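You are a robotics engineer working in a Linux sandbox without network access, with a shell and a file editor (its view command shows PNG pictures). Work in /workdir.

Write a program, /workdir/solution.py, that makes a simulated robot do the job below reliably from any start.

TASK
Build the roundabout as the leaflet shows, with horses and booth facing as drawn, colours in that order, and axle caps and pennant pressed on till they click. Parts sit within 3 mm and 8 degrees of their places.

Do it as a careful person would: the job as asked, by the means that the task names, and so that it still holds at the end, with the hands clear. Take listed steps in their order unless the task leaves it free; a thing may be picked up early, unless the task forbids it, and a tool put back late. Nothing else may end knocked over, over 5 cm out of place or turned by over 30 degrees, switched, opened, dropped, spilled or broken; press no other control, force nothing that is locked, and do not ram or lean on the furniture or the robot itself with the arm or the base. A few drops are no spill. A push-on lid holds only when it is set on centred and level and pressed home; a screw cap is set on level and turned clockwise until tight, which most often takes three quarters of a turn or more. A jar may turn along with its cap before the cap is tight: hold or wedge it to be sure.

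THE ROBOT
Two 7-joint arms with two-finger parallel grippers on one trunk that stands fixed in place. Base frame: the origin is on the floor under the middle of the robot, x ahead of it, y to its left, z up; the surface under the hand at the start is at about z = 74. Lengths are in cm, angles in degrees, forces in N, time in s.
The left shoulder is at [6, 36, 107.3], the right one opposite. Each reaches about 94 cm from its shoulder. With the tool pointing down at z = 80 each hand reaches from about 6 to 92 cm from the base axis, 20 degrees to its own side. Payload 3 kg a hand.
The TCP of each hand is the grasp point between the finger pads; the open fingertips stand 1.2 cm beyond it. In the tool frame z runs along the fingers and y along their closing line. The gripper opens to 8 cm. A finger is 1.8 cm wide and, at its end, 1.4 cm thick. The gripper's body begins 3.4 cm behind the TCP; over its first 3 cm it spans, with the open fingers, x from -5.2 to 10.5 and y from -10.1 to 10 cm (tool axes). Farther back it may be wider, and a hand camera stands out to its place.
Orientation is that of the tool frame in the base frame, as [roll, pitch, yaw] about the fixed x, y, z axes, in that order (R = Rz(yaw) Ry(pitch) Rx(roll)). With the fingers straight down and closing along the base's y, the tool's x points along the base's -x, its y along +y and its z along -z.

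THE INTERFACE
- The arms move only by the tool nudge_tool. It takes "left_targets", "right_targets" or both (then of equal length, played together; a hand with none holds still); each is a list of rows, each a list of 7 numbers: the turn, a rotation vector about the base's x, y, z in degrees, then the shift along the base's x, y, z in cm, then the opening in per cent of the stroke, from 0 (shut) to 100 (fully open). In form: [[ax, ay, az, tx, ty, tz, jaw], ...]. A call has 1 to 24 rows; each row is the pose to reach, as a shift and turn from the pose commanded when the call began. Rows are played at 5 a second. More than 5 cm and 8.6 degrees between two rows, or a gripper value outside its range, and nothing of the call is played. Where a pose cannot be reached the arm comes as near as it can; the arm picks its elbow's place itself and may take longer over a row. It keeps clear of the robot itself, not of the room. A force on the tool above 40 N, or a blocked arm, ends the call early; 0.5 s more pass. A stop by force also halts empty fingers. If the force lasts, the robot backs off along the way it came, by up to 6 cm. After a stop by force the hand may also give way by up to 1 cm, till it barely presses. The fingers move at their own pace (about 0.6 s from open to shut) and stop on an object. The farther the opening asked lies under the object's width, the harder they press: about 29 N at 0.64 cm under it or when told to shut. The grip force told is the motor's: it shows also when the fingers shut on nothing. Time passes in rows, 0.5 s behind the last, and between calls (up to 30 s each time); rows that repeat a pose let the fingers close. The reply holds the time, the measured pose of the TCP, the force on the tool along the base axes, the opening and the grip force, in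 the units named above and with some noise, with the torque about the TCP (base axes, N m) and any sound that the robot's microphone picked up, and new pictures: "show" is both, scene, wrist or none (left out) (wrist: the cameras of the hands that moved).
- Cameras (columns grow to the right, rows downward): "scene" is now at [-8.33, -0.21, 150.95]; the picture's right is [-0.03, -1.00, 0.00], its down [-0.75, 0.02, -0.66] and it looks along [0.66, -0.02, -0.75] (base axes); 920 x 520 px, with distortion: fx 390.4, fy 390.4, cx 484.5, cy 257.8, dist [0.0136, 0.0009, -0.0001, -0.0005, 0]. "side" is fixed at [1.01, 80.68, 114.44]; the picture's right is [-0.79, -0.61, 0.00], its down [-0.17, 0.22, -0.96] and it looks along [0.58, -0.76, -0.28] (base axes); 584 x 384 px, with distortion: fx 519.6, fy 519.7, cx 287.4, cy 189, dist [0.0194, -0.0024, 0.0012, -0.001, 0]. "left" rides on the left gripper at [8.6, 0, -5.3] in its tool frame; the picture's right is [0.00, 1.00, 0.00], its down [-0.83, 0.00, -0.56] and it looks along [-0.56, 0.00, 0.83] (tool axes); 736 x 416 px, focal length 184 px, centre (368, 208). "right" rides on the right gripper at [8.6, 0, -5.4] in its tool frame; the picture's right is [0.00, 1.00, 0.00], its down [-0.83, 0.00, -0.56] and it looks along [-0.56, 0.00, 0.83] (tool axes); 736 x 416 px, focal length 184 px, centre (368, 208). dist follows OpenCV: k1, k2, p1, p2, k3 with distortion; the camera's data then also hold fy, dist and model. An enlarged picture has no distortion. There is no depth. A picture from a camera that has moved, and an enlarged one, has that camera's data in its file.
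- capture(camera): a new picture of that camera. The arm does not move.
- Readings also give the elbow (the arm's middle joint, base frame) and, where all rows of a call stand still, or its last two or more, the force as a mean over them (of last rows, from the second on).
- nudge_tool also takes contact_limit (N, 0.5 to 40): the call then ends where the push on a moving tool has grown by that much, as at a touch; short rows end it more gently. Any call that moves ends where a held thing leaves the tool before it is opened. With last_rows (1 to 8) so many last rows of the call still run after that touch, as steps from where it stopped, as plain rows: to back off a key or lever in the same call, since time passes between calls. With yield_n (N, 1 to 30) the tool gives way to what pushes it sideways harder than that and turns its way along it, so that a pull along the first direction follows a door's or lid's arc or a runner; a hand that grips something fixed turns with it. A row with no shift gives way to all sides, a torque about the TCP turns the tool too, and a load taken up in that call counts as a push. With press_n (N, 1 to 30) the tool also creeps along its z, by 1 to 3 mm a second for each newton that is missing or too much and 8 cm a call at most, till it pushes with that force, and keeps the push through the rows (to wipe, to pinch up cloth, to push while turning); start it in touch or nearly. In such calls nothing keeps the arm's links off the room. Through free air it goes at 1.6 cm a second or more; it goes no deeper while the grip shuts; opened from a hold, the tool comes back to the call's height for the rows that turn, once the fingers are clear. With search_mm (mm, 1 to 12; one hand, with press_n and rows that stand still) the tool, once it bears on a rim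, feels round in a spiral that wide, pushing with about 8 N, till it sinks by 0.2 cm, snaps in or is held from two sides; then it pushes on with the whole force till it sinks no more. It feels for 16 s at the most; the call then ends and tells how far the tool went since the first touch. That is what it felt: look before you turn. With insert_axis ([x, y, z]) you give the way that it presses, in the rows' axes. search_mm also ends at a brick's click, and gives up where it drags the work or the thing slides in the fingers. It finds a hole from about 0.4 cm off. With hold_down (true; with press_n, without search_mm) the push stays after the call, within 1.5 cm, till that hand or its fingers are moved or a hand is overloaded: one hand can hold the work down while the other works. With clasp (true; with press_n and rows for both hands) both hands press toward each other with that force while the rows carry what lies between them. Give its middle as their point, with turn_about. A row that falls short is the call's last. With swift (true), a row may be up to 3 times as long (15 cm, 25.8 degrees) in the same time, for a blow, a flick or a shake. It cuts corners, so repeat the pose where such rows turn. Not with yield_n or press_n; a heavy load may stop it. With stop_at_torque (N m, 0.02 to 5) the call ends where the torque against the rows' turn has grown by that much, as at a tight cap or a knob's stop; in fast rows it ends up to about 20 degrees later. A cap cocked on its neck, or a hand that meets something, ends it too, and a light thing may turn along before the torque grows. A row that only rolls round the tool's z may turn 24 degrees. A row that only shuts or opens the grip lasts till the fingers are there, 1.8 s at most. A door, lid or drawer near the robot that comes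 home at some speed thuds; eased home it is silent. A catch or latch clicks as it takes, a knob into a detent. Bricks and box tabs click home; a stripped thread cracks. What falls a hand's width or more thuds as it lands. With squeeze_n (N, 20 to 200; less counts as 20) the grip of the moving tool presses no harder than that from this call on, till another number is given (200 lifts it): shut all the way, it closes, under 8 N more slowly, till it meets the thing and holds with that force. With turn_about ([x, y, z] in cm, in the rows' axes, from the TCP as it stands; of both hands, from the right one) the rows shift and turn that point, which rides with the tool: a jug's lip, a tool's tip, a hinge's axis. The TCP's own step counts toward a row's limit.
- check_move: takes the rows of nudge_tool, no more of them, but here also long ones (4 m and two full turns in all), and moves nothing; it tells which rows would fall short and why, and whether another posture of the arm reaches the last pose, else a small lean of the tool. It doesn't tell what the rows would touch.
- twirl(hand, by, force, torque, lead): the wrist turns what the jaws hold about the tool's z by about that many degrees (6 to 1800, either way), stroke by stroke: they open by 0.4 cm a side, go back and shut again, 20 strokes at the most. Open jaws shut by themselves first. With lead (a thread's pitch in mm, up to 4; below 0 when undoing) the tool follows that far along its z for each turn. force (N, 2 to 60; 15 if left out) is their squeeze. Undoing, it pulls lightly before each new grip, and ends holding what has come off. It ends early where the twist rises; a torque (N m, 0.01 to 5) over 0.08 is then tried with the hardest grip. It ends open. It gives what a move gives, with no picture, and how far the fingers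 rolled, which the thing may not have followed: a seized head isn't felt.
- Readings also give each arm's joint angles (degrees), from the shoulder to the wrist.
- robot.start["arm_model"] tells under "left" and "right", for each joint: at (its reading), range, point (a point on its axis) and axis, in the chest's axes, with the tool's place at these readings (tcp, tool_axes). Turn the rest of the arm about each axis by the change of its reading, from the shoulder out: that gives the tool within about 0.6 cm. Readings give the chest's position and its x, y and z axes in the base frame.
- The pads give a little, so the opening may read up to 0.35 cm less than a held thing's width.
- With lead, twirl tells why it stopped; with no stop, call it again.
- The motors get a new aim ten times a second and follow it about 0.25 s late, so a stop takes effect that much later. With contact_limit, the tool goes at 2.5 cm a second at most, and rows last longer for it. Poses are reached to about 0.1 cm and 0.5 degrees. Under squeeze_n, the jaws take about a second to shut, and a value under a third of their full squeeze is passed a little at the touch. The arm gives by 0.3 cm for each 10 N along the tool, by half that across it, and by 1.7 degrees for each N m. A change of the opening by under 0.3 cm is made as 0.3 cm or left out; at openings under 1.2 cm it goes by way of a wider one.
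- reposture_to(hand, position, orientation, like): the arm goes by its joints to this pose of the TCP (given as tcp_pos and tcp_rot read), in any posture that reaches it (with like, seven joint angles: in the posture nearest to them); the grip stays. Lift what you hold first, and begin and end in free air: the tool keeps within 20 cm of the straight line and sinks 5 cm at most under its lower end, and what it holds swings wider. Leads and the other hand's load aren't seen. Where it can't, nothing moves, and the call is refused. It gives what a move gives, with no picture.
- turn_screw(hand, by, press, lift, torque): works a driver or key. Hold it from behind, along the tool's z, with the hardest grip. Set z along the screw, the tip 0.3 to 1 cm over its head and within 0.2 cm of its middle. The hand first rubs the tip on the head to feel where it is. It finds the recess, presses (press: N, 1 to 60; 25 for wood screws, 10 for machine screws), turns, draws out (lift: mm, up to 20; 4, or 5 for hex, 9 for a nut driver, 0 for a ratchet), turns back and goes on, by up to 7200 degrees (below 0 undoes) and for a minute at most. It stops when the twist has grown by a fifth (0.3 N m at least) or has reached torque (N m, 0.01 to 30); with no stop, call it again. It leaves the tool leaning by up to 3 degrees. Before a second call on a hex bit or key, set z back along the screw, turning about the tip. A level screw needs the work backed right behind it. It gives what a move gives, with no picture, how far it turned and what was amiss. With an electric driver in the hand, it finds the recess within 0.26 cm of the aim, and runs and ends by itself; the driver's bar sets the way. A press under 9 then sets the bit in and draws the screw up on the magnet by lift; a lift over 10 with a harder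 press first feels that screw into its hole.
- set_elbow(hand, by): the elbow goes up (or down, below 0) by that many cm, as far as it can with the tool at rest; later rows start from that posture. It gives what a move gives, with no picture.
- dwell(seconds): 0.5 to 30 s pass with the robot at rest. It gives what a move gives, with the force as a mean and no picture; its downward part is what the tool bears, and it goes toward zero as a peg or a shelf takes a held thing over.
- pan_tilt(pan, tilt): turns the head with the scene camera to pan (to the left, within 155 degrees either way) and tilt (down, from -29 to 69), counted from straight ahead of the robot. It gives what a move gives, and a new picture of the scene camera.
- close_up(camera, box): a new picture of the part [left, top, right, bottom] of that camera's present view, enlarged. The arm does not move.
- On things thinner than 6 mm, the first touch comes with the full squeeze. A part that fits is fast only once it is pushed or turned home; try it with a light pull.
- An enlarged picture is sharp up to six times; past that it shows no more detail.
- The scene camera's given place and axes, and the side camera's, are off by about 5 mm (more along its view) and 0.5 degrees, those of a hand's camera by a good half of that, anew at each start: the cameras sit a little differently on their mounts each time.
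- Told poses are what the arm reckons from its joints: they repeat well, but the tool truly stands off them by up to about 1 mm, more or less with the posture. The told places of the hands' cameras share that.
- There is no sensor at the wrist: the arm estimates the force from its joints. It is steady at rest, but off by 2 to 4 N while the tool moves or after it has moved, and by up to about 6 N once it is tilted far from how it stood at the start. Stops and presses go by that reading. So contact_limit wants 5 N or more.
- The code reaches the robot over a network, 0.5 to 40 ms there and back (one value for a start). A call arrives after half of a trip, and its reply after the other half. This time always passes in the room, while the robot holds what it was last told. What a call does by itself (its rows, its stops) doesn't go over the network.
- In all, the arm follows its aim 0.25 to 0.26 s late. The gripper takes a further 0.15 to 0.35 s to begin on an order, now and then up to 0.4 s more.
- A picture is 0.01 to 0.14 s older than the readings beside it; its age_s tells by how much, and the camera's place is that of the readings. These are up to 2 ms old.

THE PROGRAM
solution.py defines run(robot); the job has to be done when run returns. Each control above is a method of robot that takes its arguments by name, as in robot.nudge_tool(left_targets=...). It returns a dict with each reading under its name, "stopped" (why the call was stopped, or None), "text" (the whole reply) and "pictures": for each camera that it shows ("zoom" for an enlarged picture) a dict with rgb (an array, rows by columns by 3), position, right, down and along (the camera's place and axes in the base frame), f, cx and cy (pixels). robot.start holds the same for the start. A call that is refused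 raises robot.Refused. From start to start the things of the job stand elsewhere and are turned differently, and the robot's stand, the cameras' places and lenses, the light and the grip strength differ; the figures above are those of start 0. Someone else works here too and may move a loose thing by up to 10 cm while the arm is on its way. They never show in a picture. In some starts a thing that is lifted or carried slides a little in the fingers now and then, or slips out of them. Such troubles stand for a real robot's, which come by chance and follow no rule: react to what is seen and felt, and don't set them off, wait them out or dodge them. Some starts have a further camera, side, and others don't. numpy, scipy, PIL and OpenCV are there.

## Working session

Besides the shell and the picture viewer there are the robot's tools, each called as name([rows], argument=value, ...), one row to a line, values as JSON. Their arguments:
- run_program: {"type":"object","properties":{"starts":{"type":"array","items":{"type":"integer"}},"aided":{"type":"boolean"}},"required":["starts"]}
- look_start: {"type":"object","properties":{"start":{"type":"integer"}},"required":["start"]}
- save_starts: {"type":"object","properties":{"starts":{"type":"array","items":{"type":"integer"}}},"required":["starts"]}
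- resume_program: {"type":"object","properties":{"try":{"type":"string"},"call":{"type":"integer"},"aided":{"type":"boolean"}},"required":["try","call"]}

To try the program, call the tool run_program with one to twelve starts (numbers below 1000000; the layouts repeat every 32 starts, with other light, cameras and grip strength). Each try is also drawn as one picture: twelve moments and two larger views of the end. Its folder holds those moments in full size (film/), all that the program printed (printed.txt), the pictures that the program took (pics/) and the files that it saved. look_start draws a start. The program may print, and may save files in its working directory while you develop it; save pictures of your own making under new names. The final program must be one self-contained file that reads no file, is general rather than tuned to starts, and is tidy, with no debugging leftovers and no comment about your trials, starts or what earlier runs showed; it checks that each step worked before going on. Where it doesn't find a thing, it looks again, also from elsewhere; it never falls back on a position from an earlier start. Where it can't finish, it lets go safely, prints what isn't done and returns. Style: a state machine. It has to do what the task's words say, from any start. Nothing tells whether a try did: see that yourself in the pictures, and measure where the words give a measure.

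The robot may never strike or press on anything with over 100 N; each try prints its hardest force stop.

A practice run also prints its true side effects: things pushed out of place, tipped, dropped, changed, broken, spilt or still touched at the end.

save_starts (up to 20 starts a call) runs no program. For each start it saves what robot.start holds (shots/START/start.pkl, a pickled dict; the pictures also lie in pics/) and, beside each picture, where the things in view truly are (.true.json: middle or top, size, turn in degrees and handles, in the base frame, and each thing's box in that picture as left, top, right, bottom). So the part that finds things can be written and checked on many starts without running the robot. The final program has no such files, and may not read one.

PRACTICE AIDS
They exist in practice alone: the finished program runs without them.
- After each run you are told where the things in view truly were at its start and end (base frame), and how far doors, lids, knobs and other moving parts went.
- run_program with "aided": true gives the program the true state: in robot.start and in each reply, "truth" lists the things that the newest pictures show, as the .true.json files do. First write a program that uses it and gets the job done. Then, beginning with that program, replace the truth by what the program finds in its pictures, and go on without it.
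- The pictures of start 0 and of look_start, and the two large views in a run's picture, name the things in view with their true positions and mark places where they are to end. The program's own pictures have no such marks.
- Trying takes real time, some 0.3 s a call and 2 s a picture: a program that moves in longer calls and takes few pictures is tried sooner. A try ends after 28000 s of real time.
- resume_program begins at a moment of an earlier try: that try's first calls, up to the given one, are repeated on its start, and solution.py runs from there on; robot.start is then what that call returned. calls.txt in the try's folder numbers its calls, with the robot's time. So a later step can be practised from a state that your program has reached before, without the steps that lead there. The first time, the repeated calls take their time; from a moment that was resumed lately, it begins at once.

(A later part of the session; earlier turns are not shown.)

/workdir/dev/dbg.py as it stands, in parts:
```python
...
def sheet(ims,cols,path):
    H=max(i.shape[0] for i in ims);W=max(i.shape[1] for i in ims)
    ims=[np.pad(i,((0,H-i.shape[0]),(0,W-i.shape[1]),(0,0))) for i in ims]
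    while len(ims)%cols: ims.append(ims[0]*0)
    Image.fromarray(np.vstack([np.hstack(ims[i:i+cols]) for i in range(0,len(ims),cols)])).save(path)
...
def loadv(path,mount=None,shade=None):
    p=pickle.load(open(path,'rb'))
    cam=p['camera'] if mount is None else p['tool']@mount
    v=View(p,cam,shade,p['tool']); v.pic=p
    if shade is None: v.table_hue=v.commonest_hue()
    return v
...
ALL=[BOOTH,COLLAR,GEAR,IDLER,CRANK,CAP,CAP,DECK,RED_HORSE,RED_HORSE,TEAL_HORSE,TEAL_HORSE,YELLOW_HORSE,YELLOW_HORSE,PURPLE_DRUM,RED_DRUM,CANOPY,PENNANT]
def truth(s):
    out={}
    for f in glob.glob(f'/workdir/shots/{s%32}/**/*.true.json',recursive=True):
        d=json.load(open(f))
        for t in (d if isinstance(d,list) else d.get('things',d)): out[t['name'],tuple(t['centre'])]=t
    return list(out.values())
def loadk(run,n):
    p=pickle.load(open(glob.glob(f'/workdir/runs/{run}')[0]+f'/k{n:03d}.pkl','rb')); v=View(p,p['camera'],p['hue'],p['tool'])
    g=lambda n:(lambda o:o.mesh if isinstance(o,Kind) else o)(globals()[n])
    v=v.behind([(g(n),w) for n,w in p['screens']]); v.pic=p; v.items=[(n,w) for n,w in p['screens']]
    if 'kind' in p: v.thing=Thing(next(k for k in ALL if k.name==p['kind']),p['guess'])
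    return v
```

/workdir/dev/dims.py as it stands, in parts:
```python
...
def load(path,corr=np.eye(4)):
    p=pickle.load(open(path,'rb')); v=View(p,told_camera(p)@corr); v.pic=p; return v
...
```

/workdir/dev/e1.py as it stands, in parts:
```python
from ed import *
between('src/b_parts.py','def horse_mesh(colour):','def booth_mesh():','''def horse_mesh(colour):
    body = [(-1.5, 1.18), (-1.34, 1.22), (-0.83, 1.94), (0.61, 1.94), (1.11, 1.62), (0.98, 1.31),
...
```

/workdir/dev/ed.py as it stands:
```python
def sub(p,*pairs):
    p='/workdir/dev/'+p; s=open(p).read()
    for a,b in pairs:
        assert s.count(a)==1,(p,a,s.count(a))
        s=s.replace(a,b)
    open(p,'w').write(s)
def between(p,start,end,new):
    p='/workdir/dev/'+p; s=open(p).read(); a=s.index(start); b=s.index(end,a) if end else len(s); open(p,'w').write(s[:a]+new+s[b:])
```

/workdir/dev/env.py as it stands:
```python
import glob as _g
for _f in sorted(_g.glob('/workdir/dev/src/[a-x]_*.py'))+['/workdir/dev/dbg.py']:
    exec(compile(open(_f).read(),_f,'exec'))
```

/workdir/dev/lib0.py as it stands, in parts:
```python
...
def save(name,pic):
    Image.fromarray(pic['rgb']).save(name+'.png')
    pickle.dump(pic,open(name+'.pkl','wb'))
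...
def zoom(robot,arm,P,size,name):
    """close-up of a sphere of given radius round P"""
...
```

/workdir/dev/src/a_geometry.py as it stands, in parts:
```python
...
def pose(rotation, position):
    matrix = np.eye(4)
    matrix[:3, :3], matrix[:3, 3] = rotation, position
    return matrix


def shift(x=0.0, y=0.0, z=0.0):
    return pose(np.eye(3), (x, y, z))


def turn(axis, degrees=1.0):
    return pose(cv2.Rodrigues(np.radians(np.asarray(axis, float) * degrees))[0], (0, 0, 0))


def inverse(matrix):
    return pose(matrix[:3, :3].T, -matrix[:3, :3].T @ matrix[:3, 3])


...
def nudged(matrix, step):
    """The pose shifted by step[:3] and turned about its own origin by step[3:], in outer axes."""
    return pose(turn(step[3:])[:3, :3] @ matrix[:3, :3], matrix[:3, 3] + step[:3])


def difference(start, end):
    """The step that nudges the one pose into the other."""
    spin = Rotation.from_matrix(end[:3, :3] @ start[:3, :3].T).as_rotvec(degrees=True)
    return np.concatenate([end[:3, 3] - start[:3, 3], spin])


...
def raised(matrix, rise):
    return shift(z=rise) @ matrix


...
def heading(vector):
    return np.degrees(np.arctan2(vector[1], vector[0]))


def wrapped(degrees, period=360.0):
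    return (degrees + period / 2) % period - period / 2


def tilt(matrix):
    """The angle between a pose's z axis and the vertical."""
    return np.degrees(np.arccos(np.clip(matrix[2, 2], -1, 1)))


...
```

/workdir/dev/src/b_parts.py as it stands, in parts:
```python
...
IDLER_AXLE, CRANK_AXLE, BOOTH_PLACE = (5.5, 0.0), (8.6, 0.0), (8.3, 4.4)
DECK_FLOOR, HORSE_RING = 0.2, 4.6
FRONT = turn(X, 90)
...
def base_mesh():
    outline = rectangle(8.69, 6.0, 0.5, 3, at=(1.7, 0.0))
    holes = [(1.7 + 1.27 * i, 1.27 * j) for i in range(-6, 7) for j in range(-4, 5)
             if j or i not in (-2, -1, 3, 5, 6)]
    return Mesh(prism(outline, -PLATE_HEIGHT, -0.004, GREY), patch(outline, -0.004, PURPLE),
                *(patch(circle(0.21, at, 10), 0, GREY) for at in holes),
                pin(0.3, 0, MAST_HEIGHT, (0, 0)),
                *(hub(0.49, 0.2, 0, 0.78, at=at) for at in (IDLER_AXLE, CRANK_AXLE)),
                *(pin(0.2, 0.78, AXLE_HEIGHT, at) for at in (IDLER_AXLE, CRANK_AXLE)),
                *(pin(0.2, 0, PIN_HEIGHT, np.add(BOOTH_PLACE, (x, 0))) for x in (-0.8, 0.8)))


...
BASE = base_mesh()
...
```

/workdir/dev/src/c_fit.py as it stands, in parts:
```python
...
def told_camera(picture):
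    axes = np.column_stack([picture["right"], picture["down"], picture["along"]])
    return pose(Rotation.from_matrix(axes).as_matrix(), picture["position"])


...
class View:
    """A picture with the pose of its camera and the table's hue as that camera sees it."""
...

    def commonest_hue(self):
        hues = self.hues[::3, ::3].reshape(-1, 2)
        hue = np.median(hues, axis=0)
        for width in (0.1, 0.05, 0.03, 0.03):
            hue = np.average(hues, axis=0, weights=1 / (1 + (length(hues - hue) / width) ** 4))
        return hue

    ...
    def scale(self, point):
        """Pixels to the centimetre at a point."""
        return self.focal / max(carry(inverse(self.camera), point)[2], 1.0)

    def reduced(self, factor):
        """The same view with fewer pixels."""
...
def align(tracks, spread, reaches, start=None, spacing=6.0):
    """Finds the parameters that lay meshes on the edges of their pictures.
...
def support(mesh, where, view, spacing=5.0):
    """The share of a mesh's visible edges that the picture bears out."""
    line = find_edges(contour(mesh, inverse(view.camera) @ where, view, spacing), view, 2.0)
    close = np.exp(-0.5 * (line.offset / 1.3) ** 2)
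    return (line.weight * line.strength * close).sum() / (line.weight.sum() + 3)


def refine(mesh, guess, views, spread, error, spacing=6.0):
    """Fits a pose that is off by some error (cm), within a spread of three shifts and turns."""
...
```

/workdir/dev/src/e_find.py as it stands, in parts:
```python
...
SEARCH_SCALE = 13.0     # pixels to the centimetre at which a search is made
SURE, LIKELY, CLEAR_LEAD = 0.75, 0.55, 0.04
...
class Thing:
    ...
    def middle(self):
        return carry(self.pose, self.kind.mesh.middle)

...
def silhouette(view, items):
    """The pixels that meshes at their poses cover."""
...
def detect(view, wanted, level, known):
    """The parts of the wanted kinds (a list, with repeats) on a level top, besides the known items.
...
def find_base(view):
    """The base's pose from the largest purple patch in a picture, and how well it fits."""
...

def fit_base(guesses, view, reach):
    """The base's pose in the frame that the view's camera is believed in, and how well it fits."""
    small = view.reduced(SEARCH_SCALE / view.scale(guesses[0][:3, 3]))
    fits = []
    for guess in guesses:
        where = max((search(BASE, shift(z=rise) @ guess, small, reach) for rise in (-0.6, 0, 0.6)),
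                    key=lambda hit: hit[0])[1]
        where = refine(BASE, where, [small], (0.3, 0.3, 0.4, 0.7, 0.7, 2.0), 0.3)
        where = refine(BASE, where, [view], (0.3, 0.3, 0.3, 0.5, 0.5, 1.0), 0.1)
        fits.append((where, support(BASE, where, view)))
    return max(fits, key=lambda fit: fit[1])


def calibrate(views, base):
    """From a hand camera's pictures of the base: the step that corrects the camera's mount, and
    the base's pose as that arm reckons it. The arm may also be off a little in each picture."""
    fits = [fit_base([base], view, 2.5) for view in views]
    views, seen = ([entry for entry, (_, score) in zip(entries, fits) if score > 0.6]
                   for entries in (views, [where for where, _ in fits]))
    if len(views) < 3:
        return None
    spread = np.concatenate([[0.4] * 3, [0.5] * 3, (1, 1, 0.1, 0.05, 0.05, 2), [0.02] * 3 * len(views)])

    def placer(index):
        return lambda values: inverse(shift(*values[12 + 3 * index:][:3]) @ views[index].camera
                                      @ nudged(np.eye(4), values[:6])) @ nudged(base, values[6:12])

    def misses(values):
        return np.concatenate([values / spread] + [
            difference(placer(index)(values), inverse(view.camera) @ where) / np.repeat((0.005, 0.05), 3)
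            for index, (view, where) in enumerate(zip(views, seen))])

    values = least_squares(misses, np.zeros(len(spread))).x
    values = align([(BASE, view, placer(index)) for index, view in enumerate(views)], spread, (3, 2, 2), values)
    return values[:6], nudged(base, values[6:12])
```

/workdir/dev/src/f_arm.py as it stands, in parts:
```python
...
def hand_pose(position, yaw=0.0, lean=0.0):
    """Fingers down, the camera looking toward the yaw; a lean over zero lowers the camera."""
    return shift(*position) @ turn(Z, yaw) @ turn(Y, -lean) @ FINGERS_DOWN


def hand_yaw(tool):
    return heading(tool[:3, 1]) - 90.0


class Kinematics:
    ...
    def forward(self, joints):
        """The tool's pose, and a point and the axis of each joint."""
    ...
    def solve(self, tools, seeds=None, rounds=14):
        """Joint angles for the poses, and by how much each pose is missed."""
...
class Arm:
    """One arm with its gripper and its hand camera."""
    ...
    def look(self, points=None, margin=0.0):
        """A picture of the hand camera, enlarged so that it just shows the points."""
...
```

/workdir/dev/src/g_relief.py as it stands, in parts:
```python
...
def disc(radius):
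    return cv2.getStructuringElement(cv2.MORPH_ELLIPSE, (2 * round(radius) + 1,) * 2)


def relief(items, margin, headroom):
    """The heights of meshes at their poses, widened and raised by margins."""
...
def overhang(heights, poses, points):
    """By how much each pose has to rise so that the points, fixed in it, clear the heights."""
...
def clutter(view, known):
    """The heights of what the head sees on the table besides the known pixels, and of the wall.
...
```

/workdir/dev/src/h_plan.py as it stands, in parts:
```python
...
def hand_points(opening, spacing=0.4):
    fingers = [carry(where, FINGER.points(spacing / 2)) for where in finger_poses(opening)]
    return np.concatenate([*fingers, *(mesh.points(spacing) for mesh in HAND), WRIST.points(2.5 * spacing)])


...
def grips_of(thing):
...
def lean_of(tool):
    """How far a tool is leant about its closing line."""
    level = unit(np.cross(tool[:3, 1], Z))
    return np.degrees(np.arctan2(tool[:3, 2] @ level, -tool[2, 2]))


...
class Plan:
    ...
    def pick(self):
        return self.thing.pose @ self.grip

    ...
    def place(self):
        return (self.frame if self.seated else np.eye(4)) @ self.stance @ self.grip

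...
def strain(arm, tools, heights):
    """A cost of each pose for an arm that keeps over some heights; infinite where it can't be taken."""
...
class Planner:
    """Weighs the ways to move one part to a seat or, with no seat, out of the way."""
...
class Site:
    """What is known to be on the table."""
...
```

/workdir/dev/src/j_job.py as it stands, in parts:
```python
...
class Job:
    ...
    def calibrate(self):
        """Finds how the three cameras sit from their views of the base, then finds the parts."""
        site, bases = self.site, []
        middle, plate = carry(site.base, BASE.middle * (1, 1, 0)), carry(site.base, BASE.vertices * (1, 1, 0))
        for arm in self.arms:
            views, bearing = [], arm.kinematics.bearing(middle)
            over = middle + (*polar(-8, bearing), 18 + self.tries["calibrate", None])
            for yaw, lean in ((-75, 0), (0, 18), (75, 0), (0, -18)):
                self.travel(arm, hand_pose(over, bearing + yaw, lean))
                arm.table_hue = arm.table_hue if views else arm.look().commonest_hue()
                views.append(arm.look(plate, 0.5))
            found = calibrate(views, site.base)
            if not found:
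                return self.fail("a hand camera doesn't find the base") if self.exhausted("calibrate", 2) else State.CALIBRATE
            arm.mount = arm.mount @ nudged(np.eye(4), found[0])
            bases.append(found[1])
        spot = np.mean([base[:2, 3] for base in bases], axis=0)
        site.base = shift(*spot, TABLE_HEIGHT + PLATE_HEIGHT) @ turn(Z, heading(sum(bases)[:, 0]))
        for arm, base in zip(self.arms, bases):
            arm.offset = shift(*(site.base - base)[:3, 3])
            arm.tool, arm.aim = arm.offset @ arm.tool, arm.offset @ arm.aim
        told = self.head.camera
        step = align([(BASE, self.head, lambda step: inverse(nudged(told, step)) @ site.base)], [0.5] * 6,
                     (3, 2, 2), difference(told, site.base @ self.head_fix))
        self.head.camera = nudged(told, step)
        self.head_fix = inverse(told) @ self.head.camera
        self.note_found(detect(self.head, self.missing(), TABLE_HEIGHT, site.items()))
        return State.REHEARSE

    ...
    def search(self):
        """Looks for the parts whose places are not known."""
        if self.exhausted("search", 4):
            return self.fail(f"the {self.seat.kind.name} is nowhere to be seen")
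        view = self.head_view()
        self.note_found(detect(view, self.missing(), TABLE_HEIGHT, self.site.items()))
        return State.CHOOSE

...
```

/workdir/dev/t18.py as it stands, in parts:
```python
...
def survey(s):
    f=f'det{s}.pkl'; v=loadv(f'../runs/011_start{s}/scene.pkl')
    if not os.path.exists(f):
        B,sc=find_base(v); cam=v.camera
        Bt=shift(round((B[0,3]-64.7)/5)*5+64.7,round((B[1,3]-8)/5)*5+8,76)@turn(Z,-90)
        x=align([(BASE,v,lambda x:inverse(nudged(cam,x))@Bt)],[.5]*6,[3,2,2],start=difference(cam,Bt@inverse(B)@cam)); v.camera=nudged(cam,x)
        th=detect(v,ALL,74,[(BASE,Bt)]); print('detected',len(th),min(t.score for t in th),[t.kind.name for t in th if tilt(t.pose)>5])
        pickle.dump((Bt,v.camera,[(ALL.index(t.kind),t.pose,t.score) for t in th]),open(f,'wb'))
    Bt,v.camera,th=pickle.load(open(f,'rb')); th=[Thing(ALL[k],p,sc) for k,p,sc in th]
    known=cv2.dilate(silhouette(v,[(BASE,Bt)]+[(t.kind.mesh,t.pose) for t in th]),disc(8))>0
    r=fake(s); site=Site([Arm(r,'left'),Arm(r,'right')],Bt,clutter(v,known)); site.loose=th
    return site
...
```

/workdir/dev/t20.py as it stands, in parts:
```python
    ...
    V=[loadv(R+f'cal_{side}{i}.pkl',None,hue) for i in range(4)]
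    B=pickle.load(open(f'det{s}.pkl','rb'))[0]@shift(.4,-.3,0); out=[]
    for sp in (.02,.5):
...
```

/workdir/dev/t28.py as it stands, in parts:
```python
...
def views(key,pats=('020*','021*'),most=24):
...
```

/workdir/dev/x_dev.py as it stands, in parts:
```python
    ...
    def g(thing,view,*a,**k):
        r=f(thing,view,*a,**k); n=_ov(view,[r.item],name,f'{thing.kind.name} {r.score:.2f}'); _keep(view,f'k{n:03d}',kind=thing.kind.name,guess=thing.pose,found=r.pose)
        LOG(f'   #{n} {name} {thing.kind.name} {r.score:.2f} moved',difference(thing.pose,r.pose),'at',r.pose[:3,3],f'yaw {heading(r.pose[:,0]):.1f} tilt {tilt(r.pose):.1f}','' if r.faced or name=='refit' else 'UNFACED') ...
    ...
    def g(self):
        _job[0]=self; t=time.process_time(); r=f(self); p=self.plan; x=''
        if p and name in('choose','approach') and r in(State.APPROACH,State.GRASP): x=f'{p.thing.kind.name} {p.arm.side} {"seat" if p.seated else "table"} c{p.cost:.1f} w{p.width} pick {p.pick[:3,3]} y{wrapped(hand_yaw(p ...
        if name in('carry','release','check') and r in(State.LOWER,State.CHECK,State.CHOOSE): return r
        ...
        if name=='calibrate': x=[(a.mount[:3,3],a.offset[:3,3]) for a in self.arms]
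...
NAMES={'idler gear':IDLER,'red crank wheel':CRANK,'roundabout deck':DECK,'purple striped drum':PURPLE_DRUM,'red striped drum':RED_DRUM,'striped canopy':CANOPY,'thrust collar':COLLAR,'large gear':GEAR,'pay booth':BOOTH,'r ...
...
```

```bash
cd /workdir/dev; cat > e2.py <<'EOF'
from ed import *
sub('src/c_fit.py',('''    def commonest_hue(self):
        hues = self.hues[::3, ::3].reshape(-1, 2)
''','''    def commonest_hue(self, but=()):
        """The hue that most of the picture has, outside some meshes at their poses."""
        hues = self.hues[::3, ::3][silhouette(self, but)[::3, ::3] == 0]
'''))
between('src/e_find.py','def fit_base(','def calibrate(','''def fit_base(guesses, view, reach):
    """The base's pose in the frame that the view's camera is believed in, and how well it fits.

    A fit can catch on the wrong row of the plate's holes, so the rows next to it are tried too."""
    small = view.reduced(SEARCH_SCALE / view.scale(guesses[0][:3, 3]))

    def best(starts):
        poses = [refine(BASE, where, [small], (0.3, 0.3, 0.4, 0.7, 0.7, 2.0), 0.3) for where in starts]
        poses = [refine(BASE, where, [view], (0.3, 0.3, 0.3, 0.5, 0.5, 1.0), 0.1) for where in poses]
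        return max(((where, support(BASE, where, view)) for where in poses), key=lambda fit: fit[1])

    hits = [sorted((search(BASE, raised(guess, rise), small, reach) for rise in np.linspace(-1.2, 1.2, 7)),
                   key=lambda hit: -hit[0]) for guess in guesses]
    where, score = best([where for some in hits for _, where in some[:2]])
    if score > 0.85:
        return where, score
    return best([where @ shift(HOLE_PITCH * x, HOLE_PITCH * y) for x in (-1, 0, 1) for y in (-1, 0, 1)])


''')
sub('src/e_find.py',('if score > 0.6]','if score > SURE]'))
sub('src/b_parts.py',('holes = [(1.7 + 1.27 * i, 1.27 * j)','holes = [(1.7 + HOLE_PITCH * i, HOLE_PITCH * j)'),('DECK_FLOOR, HORSE_RING = 0.2, 4.6','HOLE_PITCH, DECK_FLOOR, HORSE_RING = 1.27, 0.2, 4.6'))
sub('src/j_job.py',('''                arm.table_hue = arm.table_hue if views else arm.look().commonest_hue()
                views.append(arm.look(plate, 0.5))
''','''                views.append(arm.look(plate, 0.5))
            arm.table_hue = np.median([view.commonest_hue([(BASE, site.base)]) for view in views], axis=0)
            for view in views:
                view.table_hue = arm.table_hue
'''))
EOF
python e2.py
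cat > t29.py <<'EOF'
from env import *
for run in ['021_start0','021_start1','021_start2','021_start4','020_start3']:
    d=f'/workdir/runs/{run}/pics/'
    fs=sorted(glob.glob(d+'*zoom.json'))
    n=0
    for f in fs[:40]:
        p=json.load(open(f)); 
        if p['position'][2]>140: continue
        p['rgb']=np.array(Image.open(f[:-4]+'png').convert('RGB')); v=View(p,told_camera(p))
        tr={'0':(64.7,8)}
        v.table_hue=v.commonest_hue()
        if n==0: g,_=find_base(v); g=shift(round((g[0,3]-64.7)/5)*5+64.7,round((g[1,3]-8)/5)*5+8,76)@turn(Z,-90)
        v=View(p,told_camera(p)); v.table_hue=v.commonest_hue([(BASE,g)])
        t=time.time(); b,s=fit_base([g],v,2.5); print(run,f[-13:-5],v.table_hue,b[:3,3],f'{heading(b[:,0]):.1f} {s:.2f} {time.time()-t:.1f}s')
        n+=1
        if n==8: break
EOF
python t29.py
```

```text
021_start0 017_zoom [ 0.022 -0.058] [64.864  7.645 75.246] -89.7 0.95 0.4s
021_start0 020_zoom [ 0.021 -0.057] [65.455  7.795 75.352] -89.8 0.96 0.4s
021_start0 024_zoom [ 0.023 -0.058] [65.012  8.376 75.171] -89.5 0.94 0.6s
021_start0 027_zoom [ 0.024 -0.059] [64.948  8.078 75.113] -89.8 0.96 0.4s
021_start0 032_zoom [ 0.022 -0.058] [64.829  7.664 75.207] -89.7 0.95 0.4s
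021_start0 035_zoom [ 0.021 -0.057] [65.388  7.828 75.346] -89.8 0.96 0.5s
021_start0 039_zoom [ 0.023 -0.058] [65.025  8.352 75.179] -89.5 0.95 0.6s
021_start0 042_zoom [ 0.024 -0.059] [64.97   8.09  75.125] -89.8 0.96 0.5s
021_start1 017_zoom [-0.019 -0.011] [64.634  8.044 75.773] -90.0 0.95 0.5s
021_start1 020_zoom [-0.019 -0.01 ] [64.563  7.956 75.74 ] -90.1 0.94 0.5s
021_start1 024_zoom [-0.018 -0.011] [64.543  7.85  75.784] -90.1 0.92 0.7s
021_start1 027_zoom [-0.017 -0.012] [64.466  8.047 75.796] -90.0 0.94 0.5s
021_start1 035_zoom [-0.034  0.002] [64.923  7.854 75.793] -89.8 0.93 0.7s
021_start1 038_zoom [-0.035  0.003] [65.013  8.228 75.96 ] -90.0 0.92 0.5s
021_start1 042_zoom [-0.033  0.001] [64.551  8.45  75.92 ] -89.9 0.94 0.7s
021_start1 045_zoom [-0.033  0.001] [64.889  8.303 75.731] -89.7 0.93 0.5s
021_start2 017_zoom [ 0.012 -0.054] [69.438  2.885 75.995] -90.3 0.91 0.6s
021_start2 020_zoom [ 0.011 -0.053] [69.604  2.799 75.999] -90.3 0.90 0.5s
021_start2 024_zoom [ 0.013 -0.054] [69.744  2.883 75.944] -90.3 0.91 0.6s
021_start2 027_zoom [ 0.013 -0.054] [69.532  2.727 75.948] -90.4 0.92 0.5s
021_start2 035_zoom [ 0.012 -0.047] [69.791  3.18  75.894] -89.9 0.90 0.6s
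021_start2 038_zoom [ 0.011 -0.046] [69.636  3.182 75.922] -89.9 0.91 0.5s
021_start2 042_zoom [ 0.012 -0.048] [69.513  2.989 75.934] -89.9 0.94 0.7s
021_start2 045_zoom [ 0.013 -0.048] [69.605  3.2   75.925] -89.9 0.91 0.5s
021_start4 015_zoom [-0.052  0.022] [64.829  8.089 76.417] -89.8 0.96 0.5s
021_start4 018_zoom [-0.054  0.024] [64.49   8.388 76.341] -89.8 0.96 0.5s
021_start4 022_zoom [-0.052  0.023] [64.274  8.174 76.348] -89.9 0.94 0.6s
021_start4 025_zoom [-0.051  0.021] [64.714  8.312 76.446] -89.9 0.96 0.5s
021_start4 033_zoom [-0.077  0.017] [64.882  7.854 75.809] -89.9 0.94 0.6s
021_start4 036_zoom [-0.078  0.018] [64.892  8.168 75.924] -89.9 0.93 0.5s
021_start4 040_zoom [-0.076  0.016] [64.585  8.253 75.917] -89.9 0.96 0.6s
021_start4 043_zoom [-0.075  0.016] [64.797  8.193 75.782] -89.8 0.94 0.5s
020_start3 017_zoom [-0.095  0.03 ] [64.758  7.661 75.563] -89.8 0.95 0.4s
020_start3 020_zoom [-0.096  0.032] [64.99   7.726 75.625] -89.8 0.94 0.5s
020_start3 024_zoom [-0.095  0.031] [64.695  8.043 75.473] -89.6 0.92 0.6s
020_start3 027_zoom [-0.094  0.03 ] [64.686  7.914 75.5  ] -89.6 0.93 0.5s
020_start3 035_zoom [-0.042 -0.008] [64.934  7.948 76.169] -90.3 0.91 0.7s
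020_start3 038_zoom [-0.042 -0.007] [64.669  8.201 76.089] -90.4 0.92 0.5s
020_start3 042_zoom [-0.042 -0.009] [64.481  8.066 76.054] -90.5 0.93 0.6s
020_start3 045_zoom [-0.042 -0.008] [64.777  8.228 75.994] -90.3 0.93 0.5s
```

```bash
cd /workdir/dev; python brief.py '021_start4' '021_start2' | cut -c1-220; ls /workdir/runs/021_start4 | grep -v '^[vk][0-9]'
```

```text
== 021_start4
   #1 detect 18/18 [('pennant', 0.71, [87.9, -20.9], 90)]
[37] >> pay booth right seat c0.0 w2.8 pick [ 57.48 -14.22 76.31] y173 l-10 place [69.05 -0.28 78.31] y0 l-10 (0.2s)
  [47] approach->CHOOSE (0.8s)
  [288] choose->APPROACH yellow horse left table c6.5 w1.05 pick [74.48 1.33 76.85] y-180 l0 place [47.91 13.95 76.89] y-150 l0 (2.2s)
   call 308: stop 8 (left hand): force {} [([47.8, 13.83, 76.81], [1.4, 1.9, 3.4])]
  [335] choose->APPROACH yellow horse left table c10.5 w3.35 pick [79.58 1.79 77.06] y172 l-20 place [48.02 14.03 77.11] y60 l-20 (1.1s)
   call 342: {'the left forearm leant on something, up to 7 N': ''} [([79.56, 1.74, 77.19], [1.6, -0.9, 4.1])]
   call 343: {'the left forearm leant on something, up to 7 N': ''} [([79.57, 1.72, 77.21], [2.6, -1.0, 6.9])]
   call 353: stop 8 (left hand): force {} [([47.97, 14.02, 77.23], [0.3, 1.5, 4.8])]
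  [406] choose->APPROACH teal horse right table c6.5 w1.05 pick [74.36 -4.2 76.86] y-24 l-10 place [ 48.03 -14.05 76.9 ] y-60 l-10 (1.3s)
[453] >> purple drum right seat c0.5 w2.4 pick [ 66.94 -14.59 75.88] y-89 l-38 place [64.75 7.79 83.08] y-75 l-38 (1.2s)
   call 472: stop 17 (right hand): the force on the tool changed by as mu {} [([64.76, 7.84, 83.09], [2.0, -1.6, 0.4])]
[477] >> red drum right seat c0.3 w2.4 pick [ 76.01 -12.17 75.9 ] y-68 l-29 place [64.75 7.9 85.3 ] y-60 l-29 (1.0s)
   call 496: stop 12 (right hand): the force on the tool changed by as mu {} [([64.79, 7.92, 85.34], [0.2, -1.6, -1.4])]
  [524] choose->APPROACH pennant right table c10.4 w1.4 pick [ 86.72 -21.61 75.56] y-170 l-20 place [ 49.19 -14.68 75.6 ] y-50 l-20 (1.3s)
   call 532: stop 6 (right hand): the force on the tool changed by as muc {} [([86.71, -21.56, 75.46], [-2.0, -1.4, 3.0])]
  [548] choose->APPROACH pennant right table c12.2 w1.4 pick [ 49.14 -13.71 75.84] y160 l-46 place [48.38 -0.98 75.6 ] y111 l31 (0.9s)
  [553] approach->CHOOSE (1.3s)
  [553] choose->CHOOSE (1.1s)
  [553] choose->CHOOSE (1.1s)
  [553] choose->CHOOSE (1.1s)
  [553] choose->RETREAT (1.1s)
  elbow-wall 12.11 cpu 88.397291004
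  snaps 2
== 021_start2
   #1 detect 18/18 [('pennant', 0.74, [81.7, -2.3], 90)]
  [39] rehearse->CHOOSE ['yellow horse', 'pennant'] (11.0s)
  [39] choose->CHOOSE (0.1s)
  [39] choose->APPROACH pennant left table c8.6 w1.4 pick [80.47 -1.65 75.67] y-44 l20 place [49.4 14.12 75.71] y166 l20 (0.2s)
[63] >> pay booth right seat c0.0 w2.0 pick [ 76.89 -13.55 76.31] y-25 l-10 place [74.07 -5.32 78.31] y90 l-10 (0.2s)
  [75] approach->CHOOSE (0.8s)
[126] >> large gear left seat c2.0 w1.8 pick [61.85 26.18 76.39] y-85 l-46 place [69.57 2.84 79.19] y-135 l-46 (0.8s)
   call 147: stop 3 (left hand): force {} [([69.65, 3.23, 79.17], [-1.6, -0.3, -1.0])]
[177] >> crank wheel right seat c1.4 w3.6 pick [ 69.13 -20.57 75.42] y114 l0 place [69.68 -5.57 78.36] y45 l0 (0.5s)
   call 196: stop 8 (right hand): the force on the tool changed by as muc {} [([69.65, -5.59, 79.89], [1.7, 2.0, -1.1])]
  [197] lower->CARRY open 3.43 F [ 1.3 2.2 -1. ] off [-0.11 -0.09 2.39] (0.0s)
   call 202: stop 8 (right hand): the force on the tool changed by as muc {} [([69.53, -5.78, 80.14], [0.7, 1.0, -0.7])]
  [203] lower->CARRY open 3.43 F [ 0.1 0. -1.3] off [-0.05 -0.06 2.36] (0.0s)
   call 209: stop 7 (right hand): the force on the tool changed by as muc {} [([69.62, -5.75, 80.15], [0.7, 1.1, -0.2])]
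  [210] lower->CARRY open 3.43 F [ 0.8 0.4 -1.5] off [-0. 0. 2.39] (0.0s)
   call 216: stop 7 (right hand): the force on the tool changed by as muc {} [([69.47, -5.69, 80.13], [0.6, 1.3, -0.3])]
  [217] lower->CARRY open 3.43 F [ 0.6 1.3 -0.9] off [ 0. -0.06 2.37] (0.0s)
[279] >> deck left seat c0.4 w2.2 pick [77.1 19.72 75.84] y-141 l-38 place [69.81 3.21 81.03] y60 l-38 (0.8s)
   #60 seat [ 0.02 -0. 0. -0. -0. 0.08] 0.47
[325] >> red horse right seat c0.4 w1.05 pick [ 59.95 -10.99 76.83] y24 l-38 place [65.09 2.93 82.25] y-90 l-38 (0.2s)
   call 346: stop 8 (right hand): the force on the tool changed by as muc {} [([65.19, 2.97, 82.81], [1.0, 2.3, 1.6])]
  [347] lower->CARRY open 0.97 F [ 1.8 1.2 -1.3] off [-0.02 -0.02 1.18] (0.0s)
   call 352: stop 7 (right hand): the force on the tool changed by as muc {} [([65.13, 3.05, 82.8], [1.7, 1.1, 0.1])]
  [353] lower->CARRY open 0.97 F [ 1.9 2.3 -1. ] off [-0.02 -0.02 1.19] (0.0s)
   call 359: stop 7 (right hand): the force on the tool changed by as muc {} [([65.3, 3.03, 82.82], [0.2, 1.9, 0.8])]
  [360] lower->CARRY open 0.97 F [ 1.3 1. -0.1] off [ 0.01 -0.03 1.12] (0.0s)
   call 366: stop 8 (right hand): the force on the tool changed by as muc {} [([65.0, 3.04, 82.8], [1.6, 0.8, 0.9])]
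  [367] lower->CARRY open 0.97 F [ 2. 1.5 -1.4] off [-0.03 -0.01 1.12] (0.0s)
   call 373: stop 7 (right hand): the force on the tool changed by as muc {} [([65.18, 3.2, 82.81], [1.7, 0.1, 1.0])]
  [374] lower->CARRY open 0.97 F [ 0.7 0.9 -0.1] off [-0.05 -0.02 1.13] (0.0s)
  [384] choose->APPROACH yellow horse left table c6.4 w1.05 pick [58.08 0.7 76.86] y-103 l-10 place [48.07 3.13 76.9 ] y-120 l-10 (1.7s)
   call 403: stop 8 (left hand): force {} [([48.02, 3.04, 76.87], [0.0, -2.2, -0.1])]
[408] >> yellow horse left seat c0.4 w1.05 pick [48.08 3.11 76.83] y60 l-38 place [71.75 -1.1 82.27] y-150 l-38 (0.8s)
  [431] choose->CHOOSE (0.7s)
  [431] choose->APPROACH purple drum right table c6.0 w2.4 pick [ 80.86 -21.38 75.91] y164 l-10 place [ 45.98 -11.96 75.95] y-60 l-10 (0.5s)
  [456] choose->CHOOSE (0.7s)
  [456] choose->APPROACH canopy right table c7.0 w1.8 pick [ 75.87 -38.02 77.17] y79 l-10 place [47. 0.98 77.21] y90 l-10 (0.4s)
  [478] choose->CHOOSE (0.7s)
  [478] choose->APPROACH teal horse right table c6.0 w1.05 pick [ 63.64 -26.01 76.86] y-5 l-10 place [ 44.05 -22.97 76.9 ] y30 l-10 (0.7s)
  [499] choose->RETREAT (0.7s)
  elbow-wall 18.720000000000006 cpu 76.587316706
  snaps 2
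calls.txt
film
film.png
log.txt
pics
printed.txt
solution.py
```

```bash
cd /workdir/dev; cat > t30.py <<'EOF'
from env import *
ims=[]
for run in sys.argv[1:]:
    v=loadk(run,1); im=cv2.resize(np.clip(v.rgb*1.2,0,255).astype(np.uint8),None,fx=.62,fy=.62,interpolation=cv2.INTER_AREA); ims.append(im); print(im.shape)
sheet(ims,1,'s1.png')
EOF
python t30.py 021_start2 021_start4
```

```text
(590, 1481, 3)
(426, 1066, 3)
```

View /workdir/dev/s1.png

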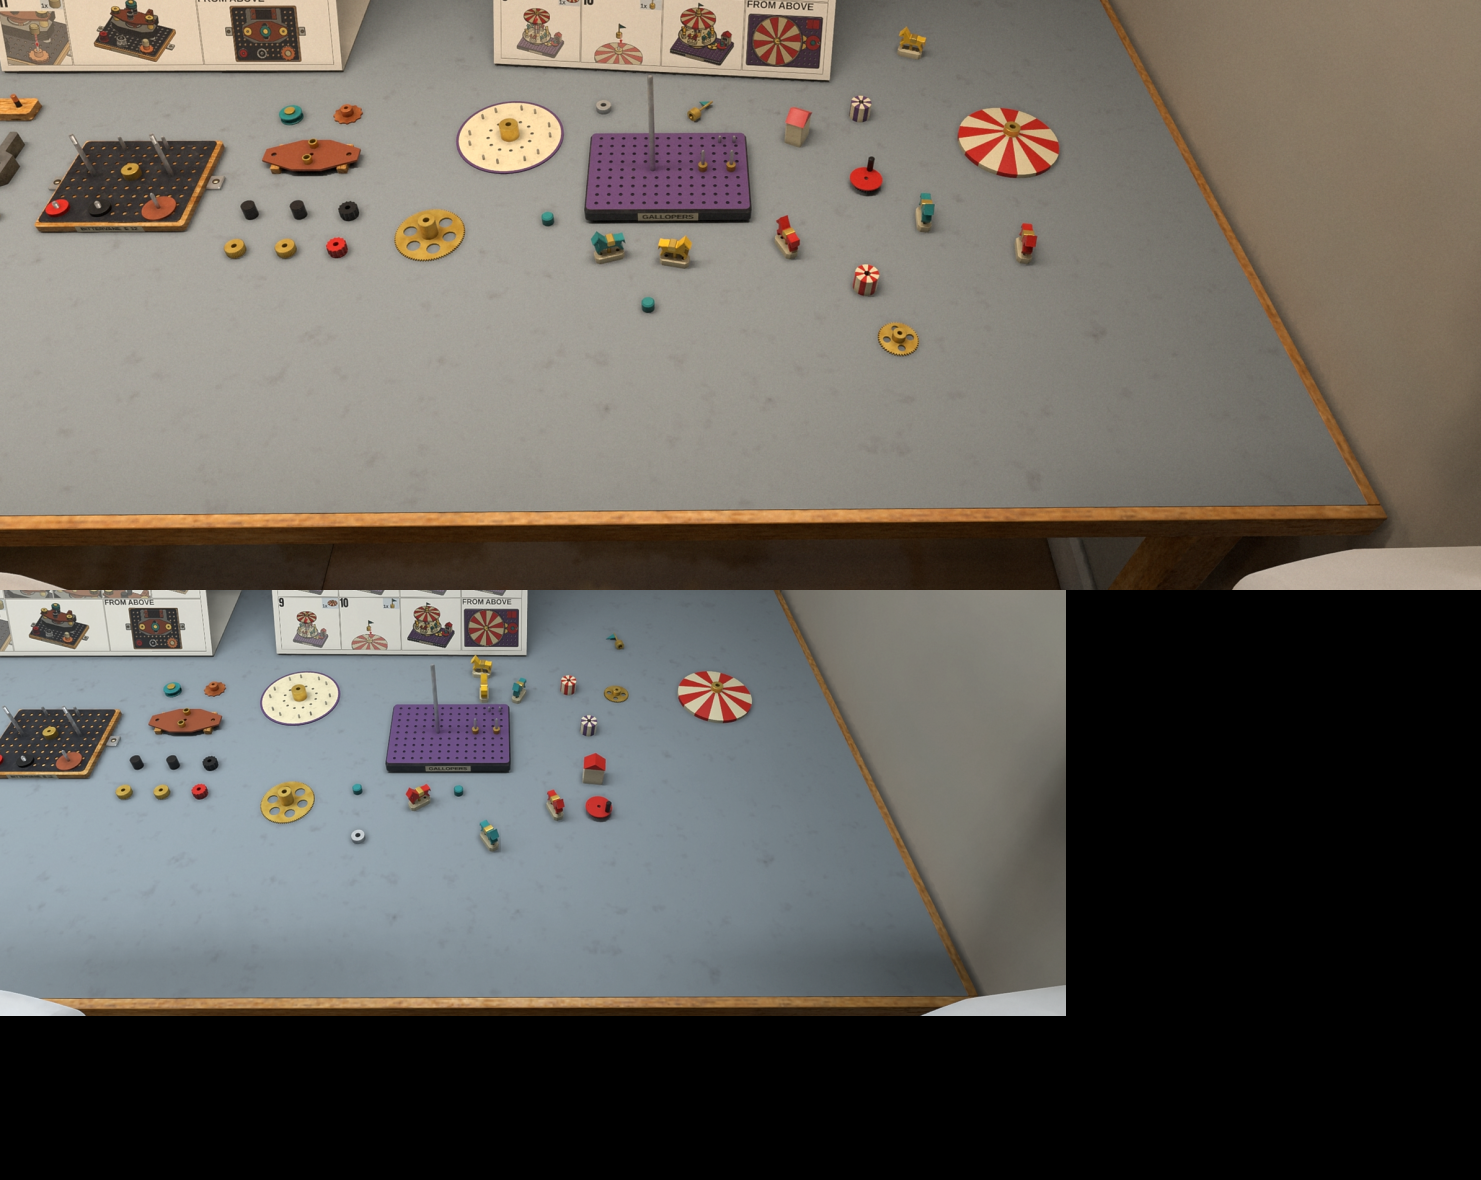

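```bash
cd /workdir/dev; cat > off.py <<'EOF'
from env import *
class R: pass
def fake(s):
    r=R(); r.start=pickle.load(open(f'../shots/{s%32}/start.pkl','rb')); return r
def survey(s):
    f=f'det{s}.pkl'
    c=sorted(glob.glob(f'../runs/0[2-9]*_start{s}/k001.pkl'))
    v=loadk(c[-1].split('/')[2],1) if c else loadv(f'../runs/011_start{s}/scene.pkl')
    if not os.path.exists(f):
        B,sc=find_base(v); cam=v.camera
        Bt=shift(*B[:2,3],76)@turn(Z,-90) if c else shift(round((B[0,3]-64.7)/5)*5+64.7,round((B[1,3]-8)/5)*5+8,76)@turn(Z,-90)
        x=align([(BASE,v,lambda x:inverse(nudged(cam,x))@Bt)],[.5]*6,[3,2,2],start=difference(cam,Bt@inverse(B)@cam)); v.camera=nudged(cam,x)
        th=detect(v,ALL,74,[(BASE,Bt)]); print('detected',len(th),min(t.score for t in th),[t.kind.name for t in th if tilt(t.pose)>5])
        pickle.dump((Bt,v.camera,[(ALL.index(t.kind),t.pose,t.score) for t in th]),open(f,'wb'))
    Bt,v.camera,th=pickle.load(open(f,'rb')); th=[Thing(ALL[k],p,sc) for k,p,sc in th]
    known=cv2.dilate(silhouette(v,[(BASE,Bt)]+[(t.kind.mesh,t.pose) for t in th]),disc(8))>0
    r=fake(s); site=Site([Arm(r,'left'),Arm(r,'right')],Bt,clutter(v,known)); site.loose=th; site.view=v
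    return site
def show(p): return f'{p.arm.side[0]} {"seat" if p.seated else "table"} c{p.cost:.1f} w{p.width} pick {p.pick[:3,3].round(1)} y{wrapped(hand_yaw(p.pick)):.0f} l{lean_of(p.pick):.0f} place {p.place[:3,3].round(1)} y{wrapped(hand_yaw(p.place)):.0f} l{lean_of(p.place):.0f}'
EOF
rm -f det*.pkl
cat > t31.py <<'EOF'
from off import *
site=survey(2); arm=site.arms[1]; K=arm.kinematics
print(K.limits, K.points)
t=max(site.loose,key=lambda t:t.middle[0]); print(t.kind.name,t.middle,heading(t.pose[:,0]))
P=Planner(site,t,None); g=grips_of(t); tools=t.pose@g.tools
j,m=K.solve(tools,rounds=30); room=np.minimum(j-K.limits[:,0],K.limits[:,1]-j)
h=np.maximum(P.tight,relief([t.item],.12,.06))
for k in range(3,len(tools),4):
    print(g.widths[k],f'y{wrapped(hand_yaw(tools[k])):.0f} l{lean_of(tools[k]):.0f} miss {m[k]:.1f} room {room[k].min():.0f}@{room[k].argmin()} elbow {j[k,3]:.0f} over {overhang(h,[tools[k]],hand_points(g.widths[k]+.7))[0]:.1f} strain {strain(arm,tools[k:k+1],P.wide)}')
print((site.clutter[680:900:10,440:640:10]-74).round().astype(int))
EOF
python t31.py
```

```text
detected 18 0.7459682598248085 ['pennant']
[[-164.  164.]
 [ -99.   99.]
 [-164.  164.]
 [   6.  174.]
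 [-164.  164.]
 [ -33.  179.]
 [-209.  119.]] [[  6.014 -36.018 107.29 ]
 [  6.014 -36.018 107.29 ]
 [ -1.915 -36.601 137.87 ]
 [  5.974 -35.328 139.94 ]
 [ 43.402 -29.713 129.44 ]
 [ 43.402 -29.713 129.44 ]
 [ 52.101 -28.449 118.74 ]]
yellow horse [ 92.814 -29.44   75.934] 67.24530474745595
1.05 y67 l-46 miss 13.3 room 18@1 elbow 35 over 15.4 strain [inf]
1.05 y67 l-38 miss 11.9 room 19@1 elbow 35 over 12.0 strain [inf]
1.05 y67 l-29 miss 10.3 room 20@1 elbow 35 over 6.7 strain [inf]
1.05 y67 l-20 miss 8.9 room 21@1 elbow 35 over -0.9 strain [inf]
1.05 y67 l-10 miss 7.4 room 21@1 elbow 36 over -0.7 strain [inf]
1.05 y67 l0 miss 6.0 room 22@1 elbow 37 over -0.9 strain [inf]
1.05 y67 l10 miss 4.9 room 21@1 elbow 38 over -0.8 strain [inf]
1.05 y67 l20 miss 4.0 room 20@1 elbow 38 over -0.8 strain [inf]
1.05 y67 l31 miss 3.2 room 18@1 elbow 39 over -0.7 strain [inf]
1.05 y67 l37 miss 2.9 room 17@1 elbow 40 over -0.6 strain [inf]
1.05 y-113 l-46 miss 2.6 room 14@1 elbow 42 over -0.5 strain [inf]
1.05 y-113 l-38 miss 2.8 room 16@1 elbow 40 over -0.6 strain [inf]
1.05 y-113 l-29 miss 3.3 room 17@6 elbow 39 over -0.7 strain [inf]
1.05 y-113 l-20 miss 4.0 room 11@6 elbow 38 over -0.8 strain [inf]
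1.05 y-113 l-10 miss 4.9 room 6@6 elbow 38 over -0.8 strain [inf]
1.05 y-113 l0 miss 6.0 room 2@6 elbow 37 over 7.0 strain [inf]
1.05 y-113 l10 miss 7.4 room -1@6 elbow 36 over 13.4 strain [inf]
1.05 y-113 l20 miss 8.9 room -4@6 elbow 35 over 17.7 strain [inf]
1.05 y-113 l31 miss 10.7 room -6@6 elbow 35 over 20.9 strain [inf]
1.05 y-113 l37 miss 11.7 room -6@6 elbow 35 over 22.3 strain [inf]
3.35 y-23 l-46 miss 18.3 room 22@1 elbow 35 over 0.7 strain [inf]
3.35 y-23 l-38 miss 16.1 room 22@1 elbow 35 over -1.4 strain [inf]
3.35 y-23 l-29 miss 13.7 room 22@1 elbow 35 over -1.5 strain [inf]
3.35 y-23 l-20 miss 11.2 room 22@1 elbow 35 over -1.5 strain [inf]
3.35 y-23 l-10 miss 8.5 room 22@1 elbow 35 over 1.1 strain [inf]
3.35 y-23 l0 miss 6.1 room 22@1 elbow 37 over 3.4 strain [inf]
3.35 y-23 l10 miss 3.8 room 21@1 elbow 38 over 5.6 strain [inf]
3.35 y-23 l20 miss 1.6 room 20@1 elbow 40 over 6.4 strain [inf]
3.35 y-23 l31 miss 0.0 room 17@1 elbow 38 over 7.0 strain [1.827]
3.35 y-23 l37 miss 0.0 room 20@1 elbow 47 over 7.4 strain [0.689]
3.35 y157 l-46 miss 0.0 room 20@1 elbow 53 over 8.0 strain [0.42]
3.35 y157 l-38 miss 0.0 room 20@1 elbow 48 over 7.5 strain [0.61]
3.35 y157 l-29 miss 0.0 room 13@1 elbow 30 over 7.2 strain [inf]
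3.35 y157 l-20 miss 1.6 room 20@1 elbow 40 over 6.4 strain [inf]
3.35 y157 l-10 miss 3.8 room 21@1 elbow 38 over 5.6 strain [inf]
3.35 y157 l0 miss 6.1 room 22@1 elbow 37 over 3.4 strain [inf]
3.35 y157 l10 miss 8.5 room 22@1 elbow 35 over 1.1 strain [inf]
3.35 y157 l20 miss 11.2 room 22@1 elbow 35 over -1.5 strain [inf]
3.35 y157 l31 miss 14.2 room 22@1 elbow 35 over 1.3 strain [inf]
3.35 y157 l37 miss 15.9 room 22@1 elbow 35 over 2.6 strain [inf]
[[ 0  0  0  0  0  0  0  0  0  0  0  0  0  0  0  0  0  0  0  0]
 [ 0  0  0  0  0  0  0  0  0  0  0  0  0  0  0  0  0  0  0  0]
 [ 0  0  0  0  0  0  0  0  0  0  0  0  0  0  0  0  0  0  0  0]
 [ 0  0  0  0  0  0  0  0  0  0  0  0  0  0  0  0  0  0  0  0]
 [ 0  0  0  0  0  0  0  0  0  0  0  0  0  0  0  0  0  0  0  0]
 [ 0  0  0  0  0  0  0  0  0  0  0  0  0  0  0  0  0  0  0  0]
 [ 0  0  0  0  0  0  0  0  0  0  0  0  0  0  0  0  0  0  0  0]
 [ 0  0  0  0  0  0  0  0  0  0  0  0  0  0  0  0  0  0  0  0]
 [ 0  0  0  0  0  0  0  0  0  0  0  0  0  0  0  0  0  0  0  0]
 [ 0  0  0  0  0  0  0  0  0  0  0  0  0  0  0  0  0  0  0  0]
 [ 0  0  0  0  0  0  0  0  0  0  0  0  0  0  0  0  0  0  3  3]
 [ 0  0  0  0  0  0  0  0  0  0  0  0  0  0  0  0  0  0  4  4]
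 [ 0  0  0  0  0  0  0  0  0  0  0  0  0  0  0  0  0  0  7  7]
 [ 0  0  0  0  0  0  0  0  0  0  0  0  0  0  0  0  0  0  8  8]
 [ 0  0  0  0  0  0  0  0  0  0  0  0  0  0  0  0  0  0 10 10]
 [ 0  0  0  0  0  0  0  0  0  0  0  0  0  0  0  0  0  2 12 12]
 [ 0  0  0  0  0  0  0  0  0  0  0  0  0  0  0  0  0  4 14 14]
 [ 0  0  0  0  0  0  0  0  0  0  0  0  0  0  0  0  0  6 15 15]
 [ 0  0  0  0  0  0  0  0  0  0  0  0  0  0  0  0  0  8 17 17]
 [ 0  0  0  0  0  0  0  0  0  0  0  0  0  0  0  0  0  9 19 19]
 [ 0  0  0  0  0  0  0  0  0  0  0  0  0  0  0  0  2 12 21 21]
 [ 0  0  0  0  0  0  0  0  0  0  0  0  0  0  0  0  4 13 22 22]]
```

```bash
cd /workdir/dev; cat > t32.py <<'EOF'
from off import *
site=survey(4); arm=site.arms[0]; K=arm.kinematics
T=hand_pose((79.56,1.74,77.19),172,-20)
j,m=K.solve([T],rounds=30); _,p,a=K.forward(j); print(j,m); print(p[0]); print(a[0]); print('mast',site.base[:3,3])
top=site.base[:3,3]+13*Z
print('rel wrist',top-p[0,5], 'along axis6',(top-p[0,5])@a[0,5],'along axis5',(top-p[0,5])@a[0,4])
far=[]
for s in range(32):
    for t in {(t['name'],*np.round(t['centre'],1)) for t in truth(s)}:
        if t[0] in NAMES:
            d=min(np.hypot(t[1]-6,t[2]-y) for y in(36,-36))
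            if d>80: far.append((round(d,1),s,*t[:3]))
for f in sorted(far)[::-1][:40]: print(*f)
EOF
python t32.py; grep -n "^34[0-3]" /workdir/runs/021_start4/calls.txt | cut -c1-300; ls /workdir/runs/021_start4/film
```

```text
detected 18 0.7162928909389463 ['pennant']
[[  23.217   64.557    3.004   67.266  -16.506   29.899 -150.936]] [0.]
[[  6.     36.    107.29 ]
 [  6.     36.    107.29 ]
 [ 32.218  24.751 120.868]
 [ 35.306  22.958 113.424]
 [ 65.974   7.964  94.012]
 [ 65.974   7.964  94.012]
 [ 76.169   2.218  86.586]]
[[ 0.     0.    -1.   ]
 [ 0.394  0.919  0.   ]
 [-0.83   0.356 -0.43 ]
 [ 0.414  0.909 -0.047]
 [-0.665  0.338  0.666]
 [ 0.574  0.802  0.166]
 [-0.339  0.048  0.94 ]]
mast [64.338  7.996 76.   ]
rel wrist [-1.636  0.032 -5.012] along axis6 -1.7458041500019992 along axis5 -2.236549616722494
87.9 10 teal horse 86.7 -1.2
87.1 10 axle cap 91.0 17.1
87.1 2 yellow horse 92.8 -29.4
87.0 5 striped canopy 93.0 -33.5
86.9 10 idler gear 87.3 5.4
86.4 6 pay booth 85.7 -2.7
86.1 9 striped canopy 91.9 -30.9
86.0 21 striped canopy 92.0 -33.3
85.9 1 striped canopy 91.7 -29.5
85.5 16 purple striped drum 83.6 0.2
85.4 7 red striped drum 90.8 -25.9
84.3 13 teal horse 90.0 -29.2
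83.9 26 red horse 84.6 6.7
83.7 7 teal horse 82.6 -2.3
83.3 18 yellow horse 89.3 -34.1
83.1 6 striped canopy 89.0 -39.2
83.0 26 red striped drum 86.0 -13.8
83.0 18 idler gear 83.5 -6.2
82.6 27 striped canopy 88.1 -27.0
81.8 6 red striped drum 81.7 5.1
81.8 5 teal horse 80.5 -2.2
81.5 23 red striped drum 80.6 -3.2
81.4 20 yellow horse 83.1 -9.8
81.2 4 yellow horse 79.6 1.8
81.1 28 striped canopy 87.1 -33.7
81.1 19 purple striped drum 81.1 -5.5
81.0 27 thrust collar 79.7 -2.4
80.9 14 striped canopy 86.9 -34.6
80.7 16 teal horse 81.6 7.9
80.7 2 thrust collar 82.1 9.2
80.6 25 yellow horse 79.1 -2.0
80.6 13 teal horse 79.8 3.5
80.5 15 red striped drum 86.3 -30.8
80.2 18 red striped drum 82.6 -12.2
340:340 484.1 s close_up
341:341 487.3 s nudge_tool
342:342 489.0 s nudge_tool
343:343 490.7 s nudge_tool
00_0s.png
01_31s.png
02_75s.png
03_110s.png
04_139s.png
05_195s.png
06_244s.png
07_342s.png
08_425s.png
09_588s.png
10_688s.png
11_782s.png
```

```bash
cd /workdir/dev; python - <<'EOF'
from PIL import Image
import glob
fs=sorted(glob.glob('/workdir/runs/021_start4/film/*.png'))
ims=[Image.open(fs[i]).convert('RGB') for i in (3,8)]
print(ims[0].size)
w,h=ims[0].size
o=Image.new('RGB',(w*2,h)); [o.paste(im,(w*i,0)) for i,im in enumerate(ims)]; o.save('s1.png')
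EOF
```

```text
(640, 400)
```

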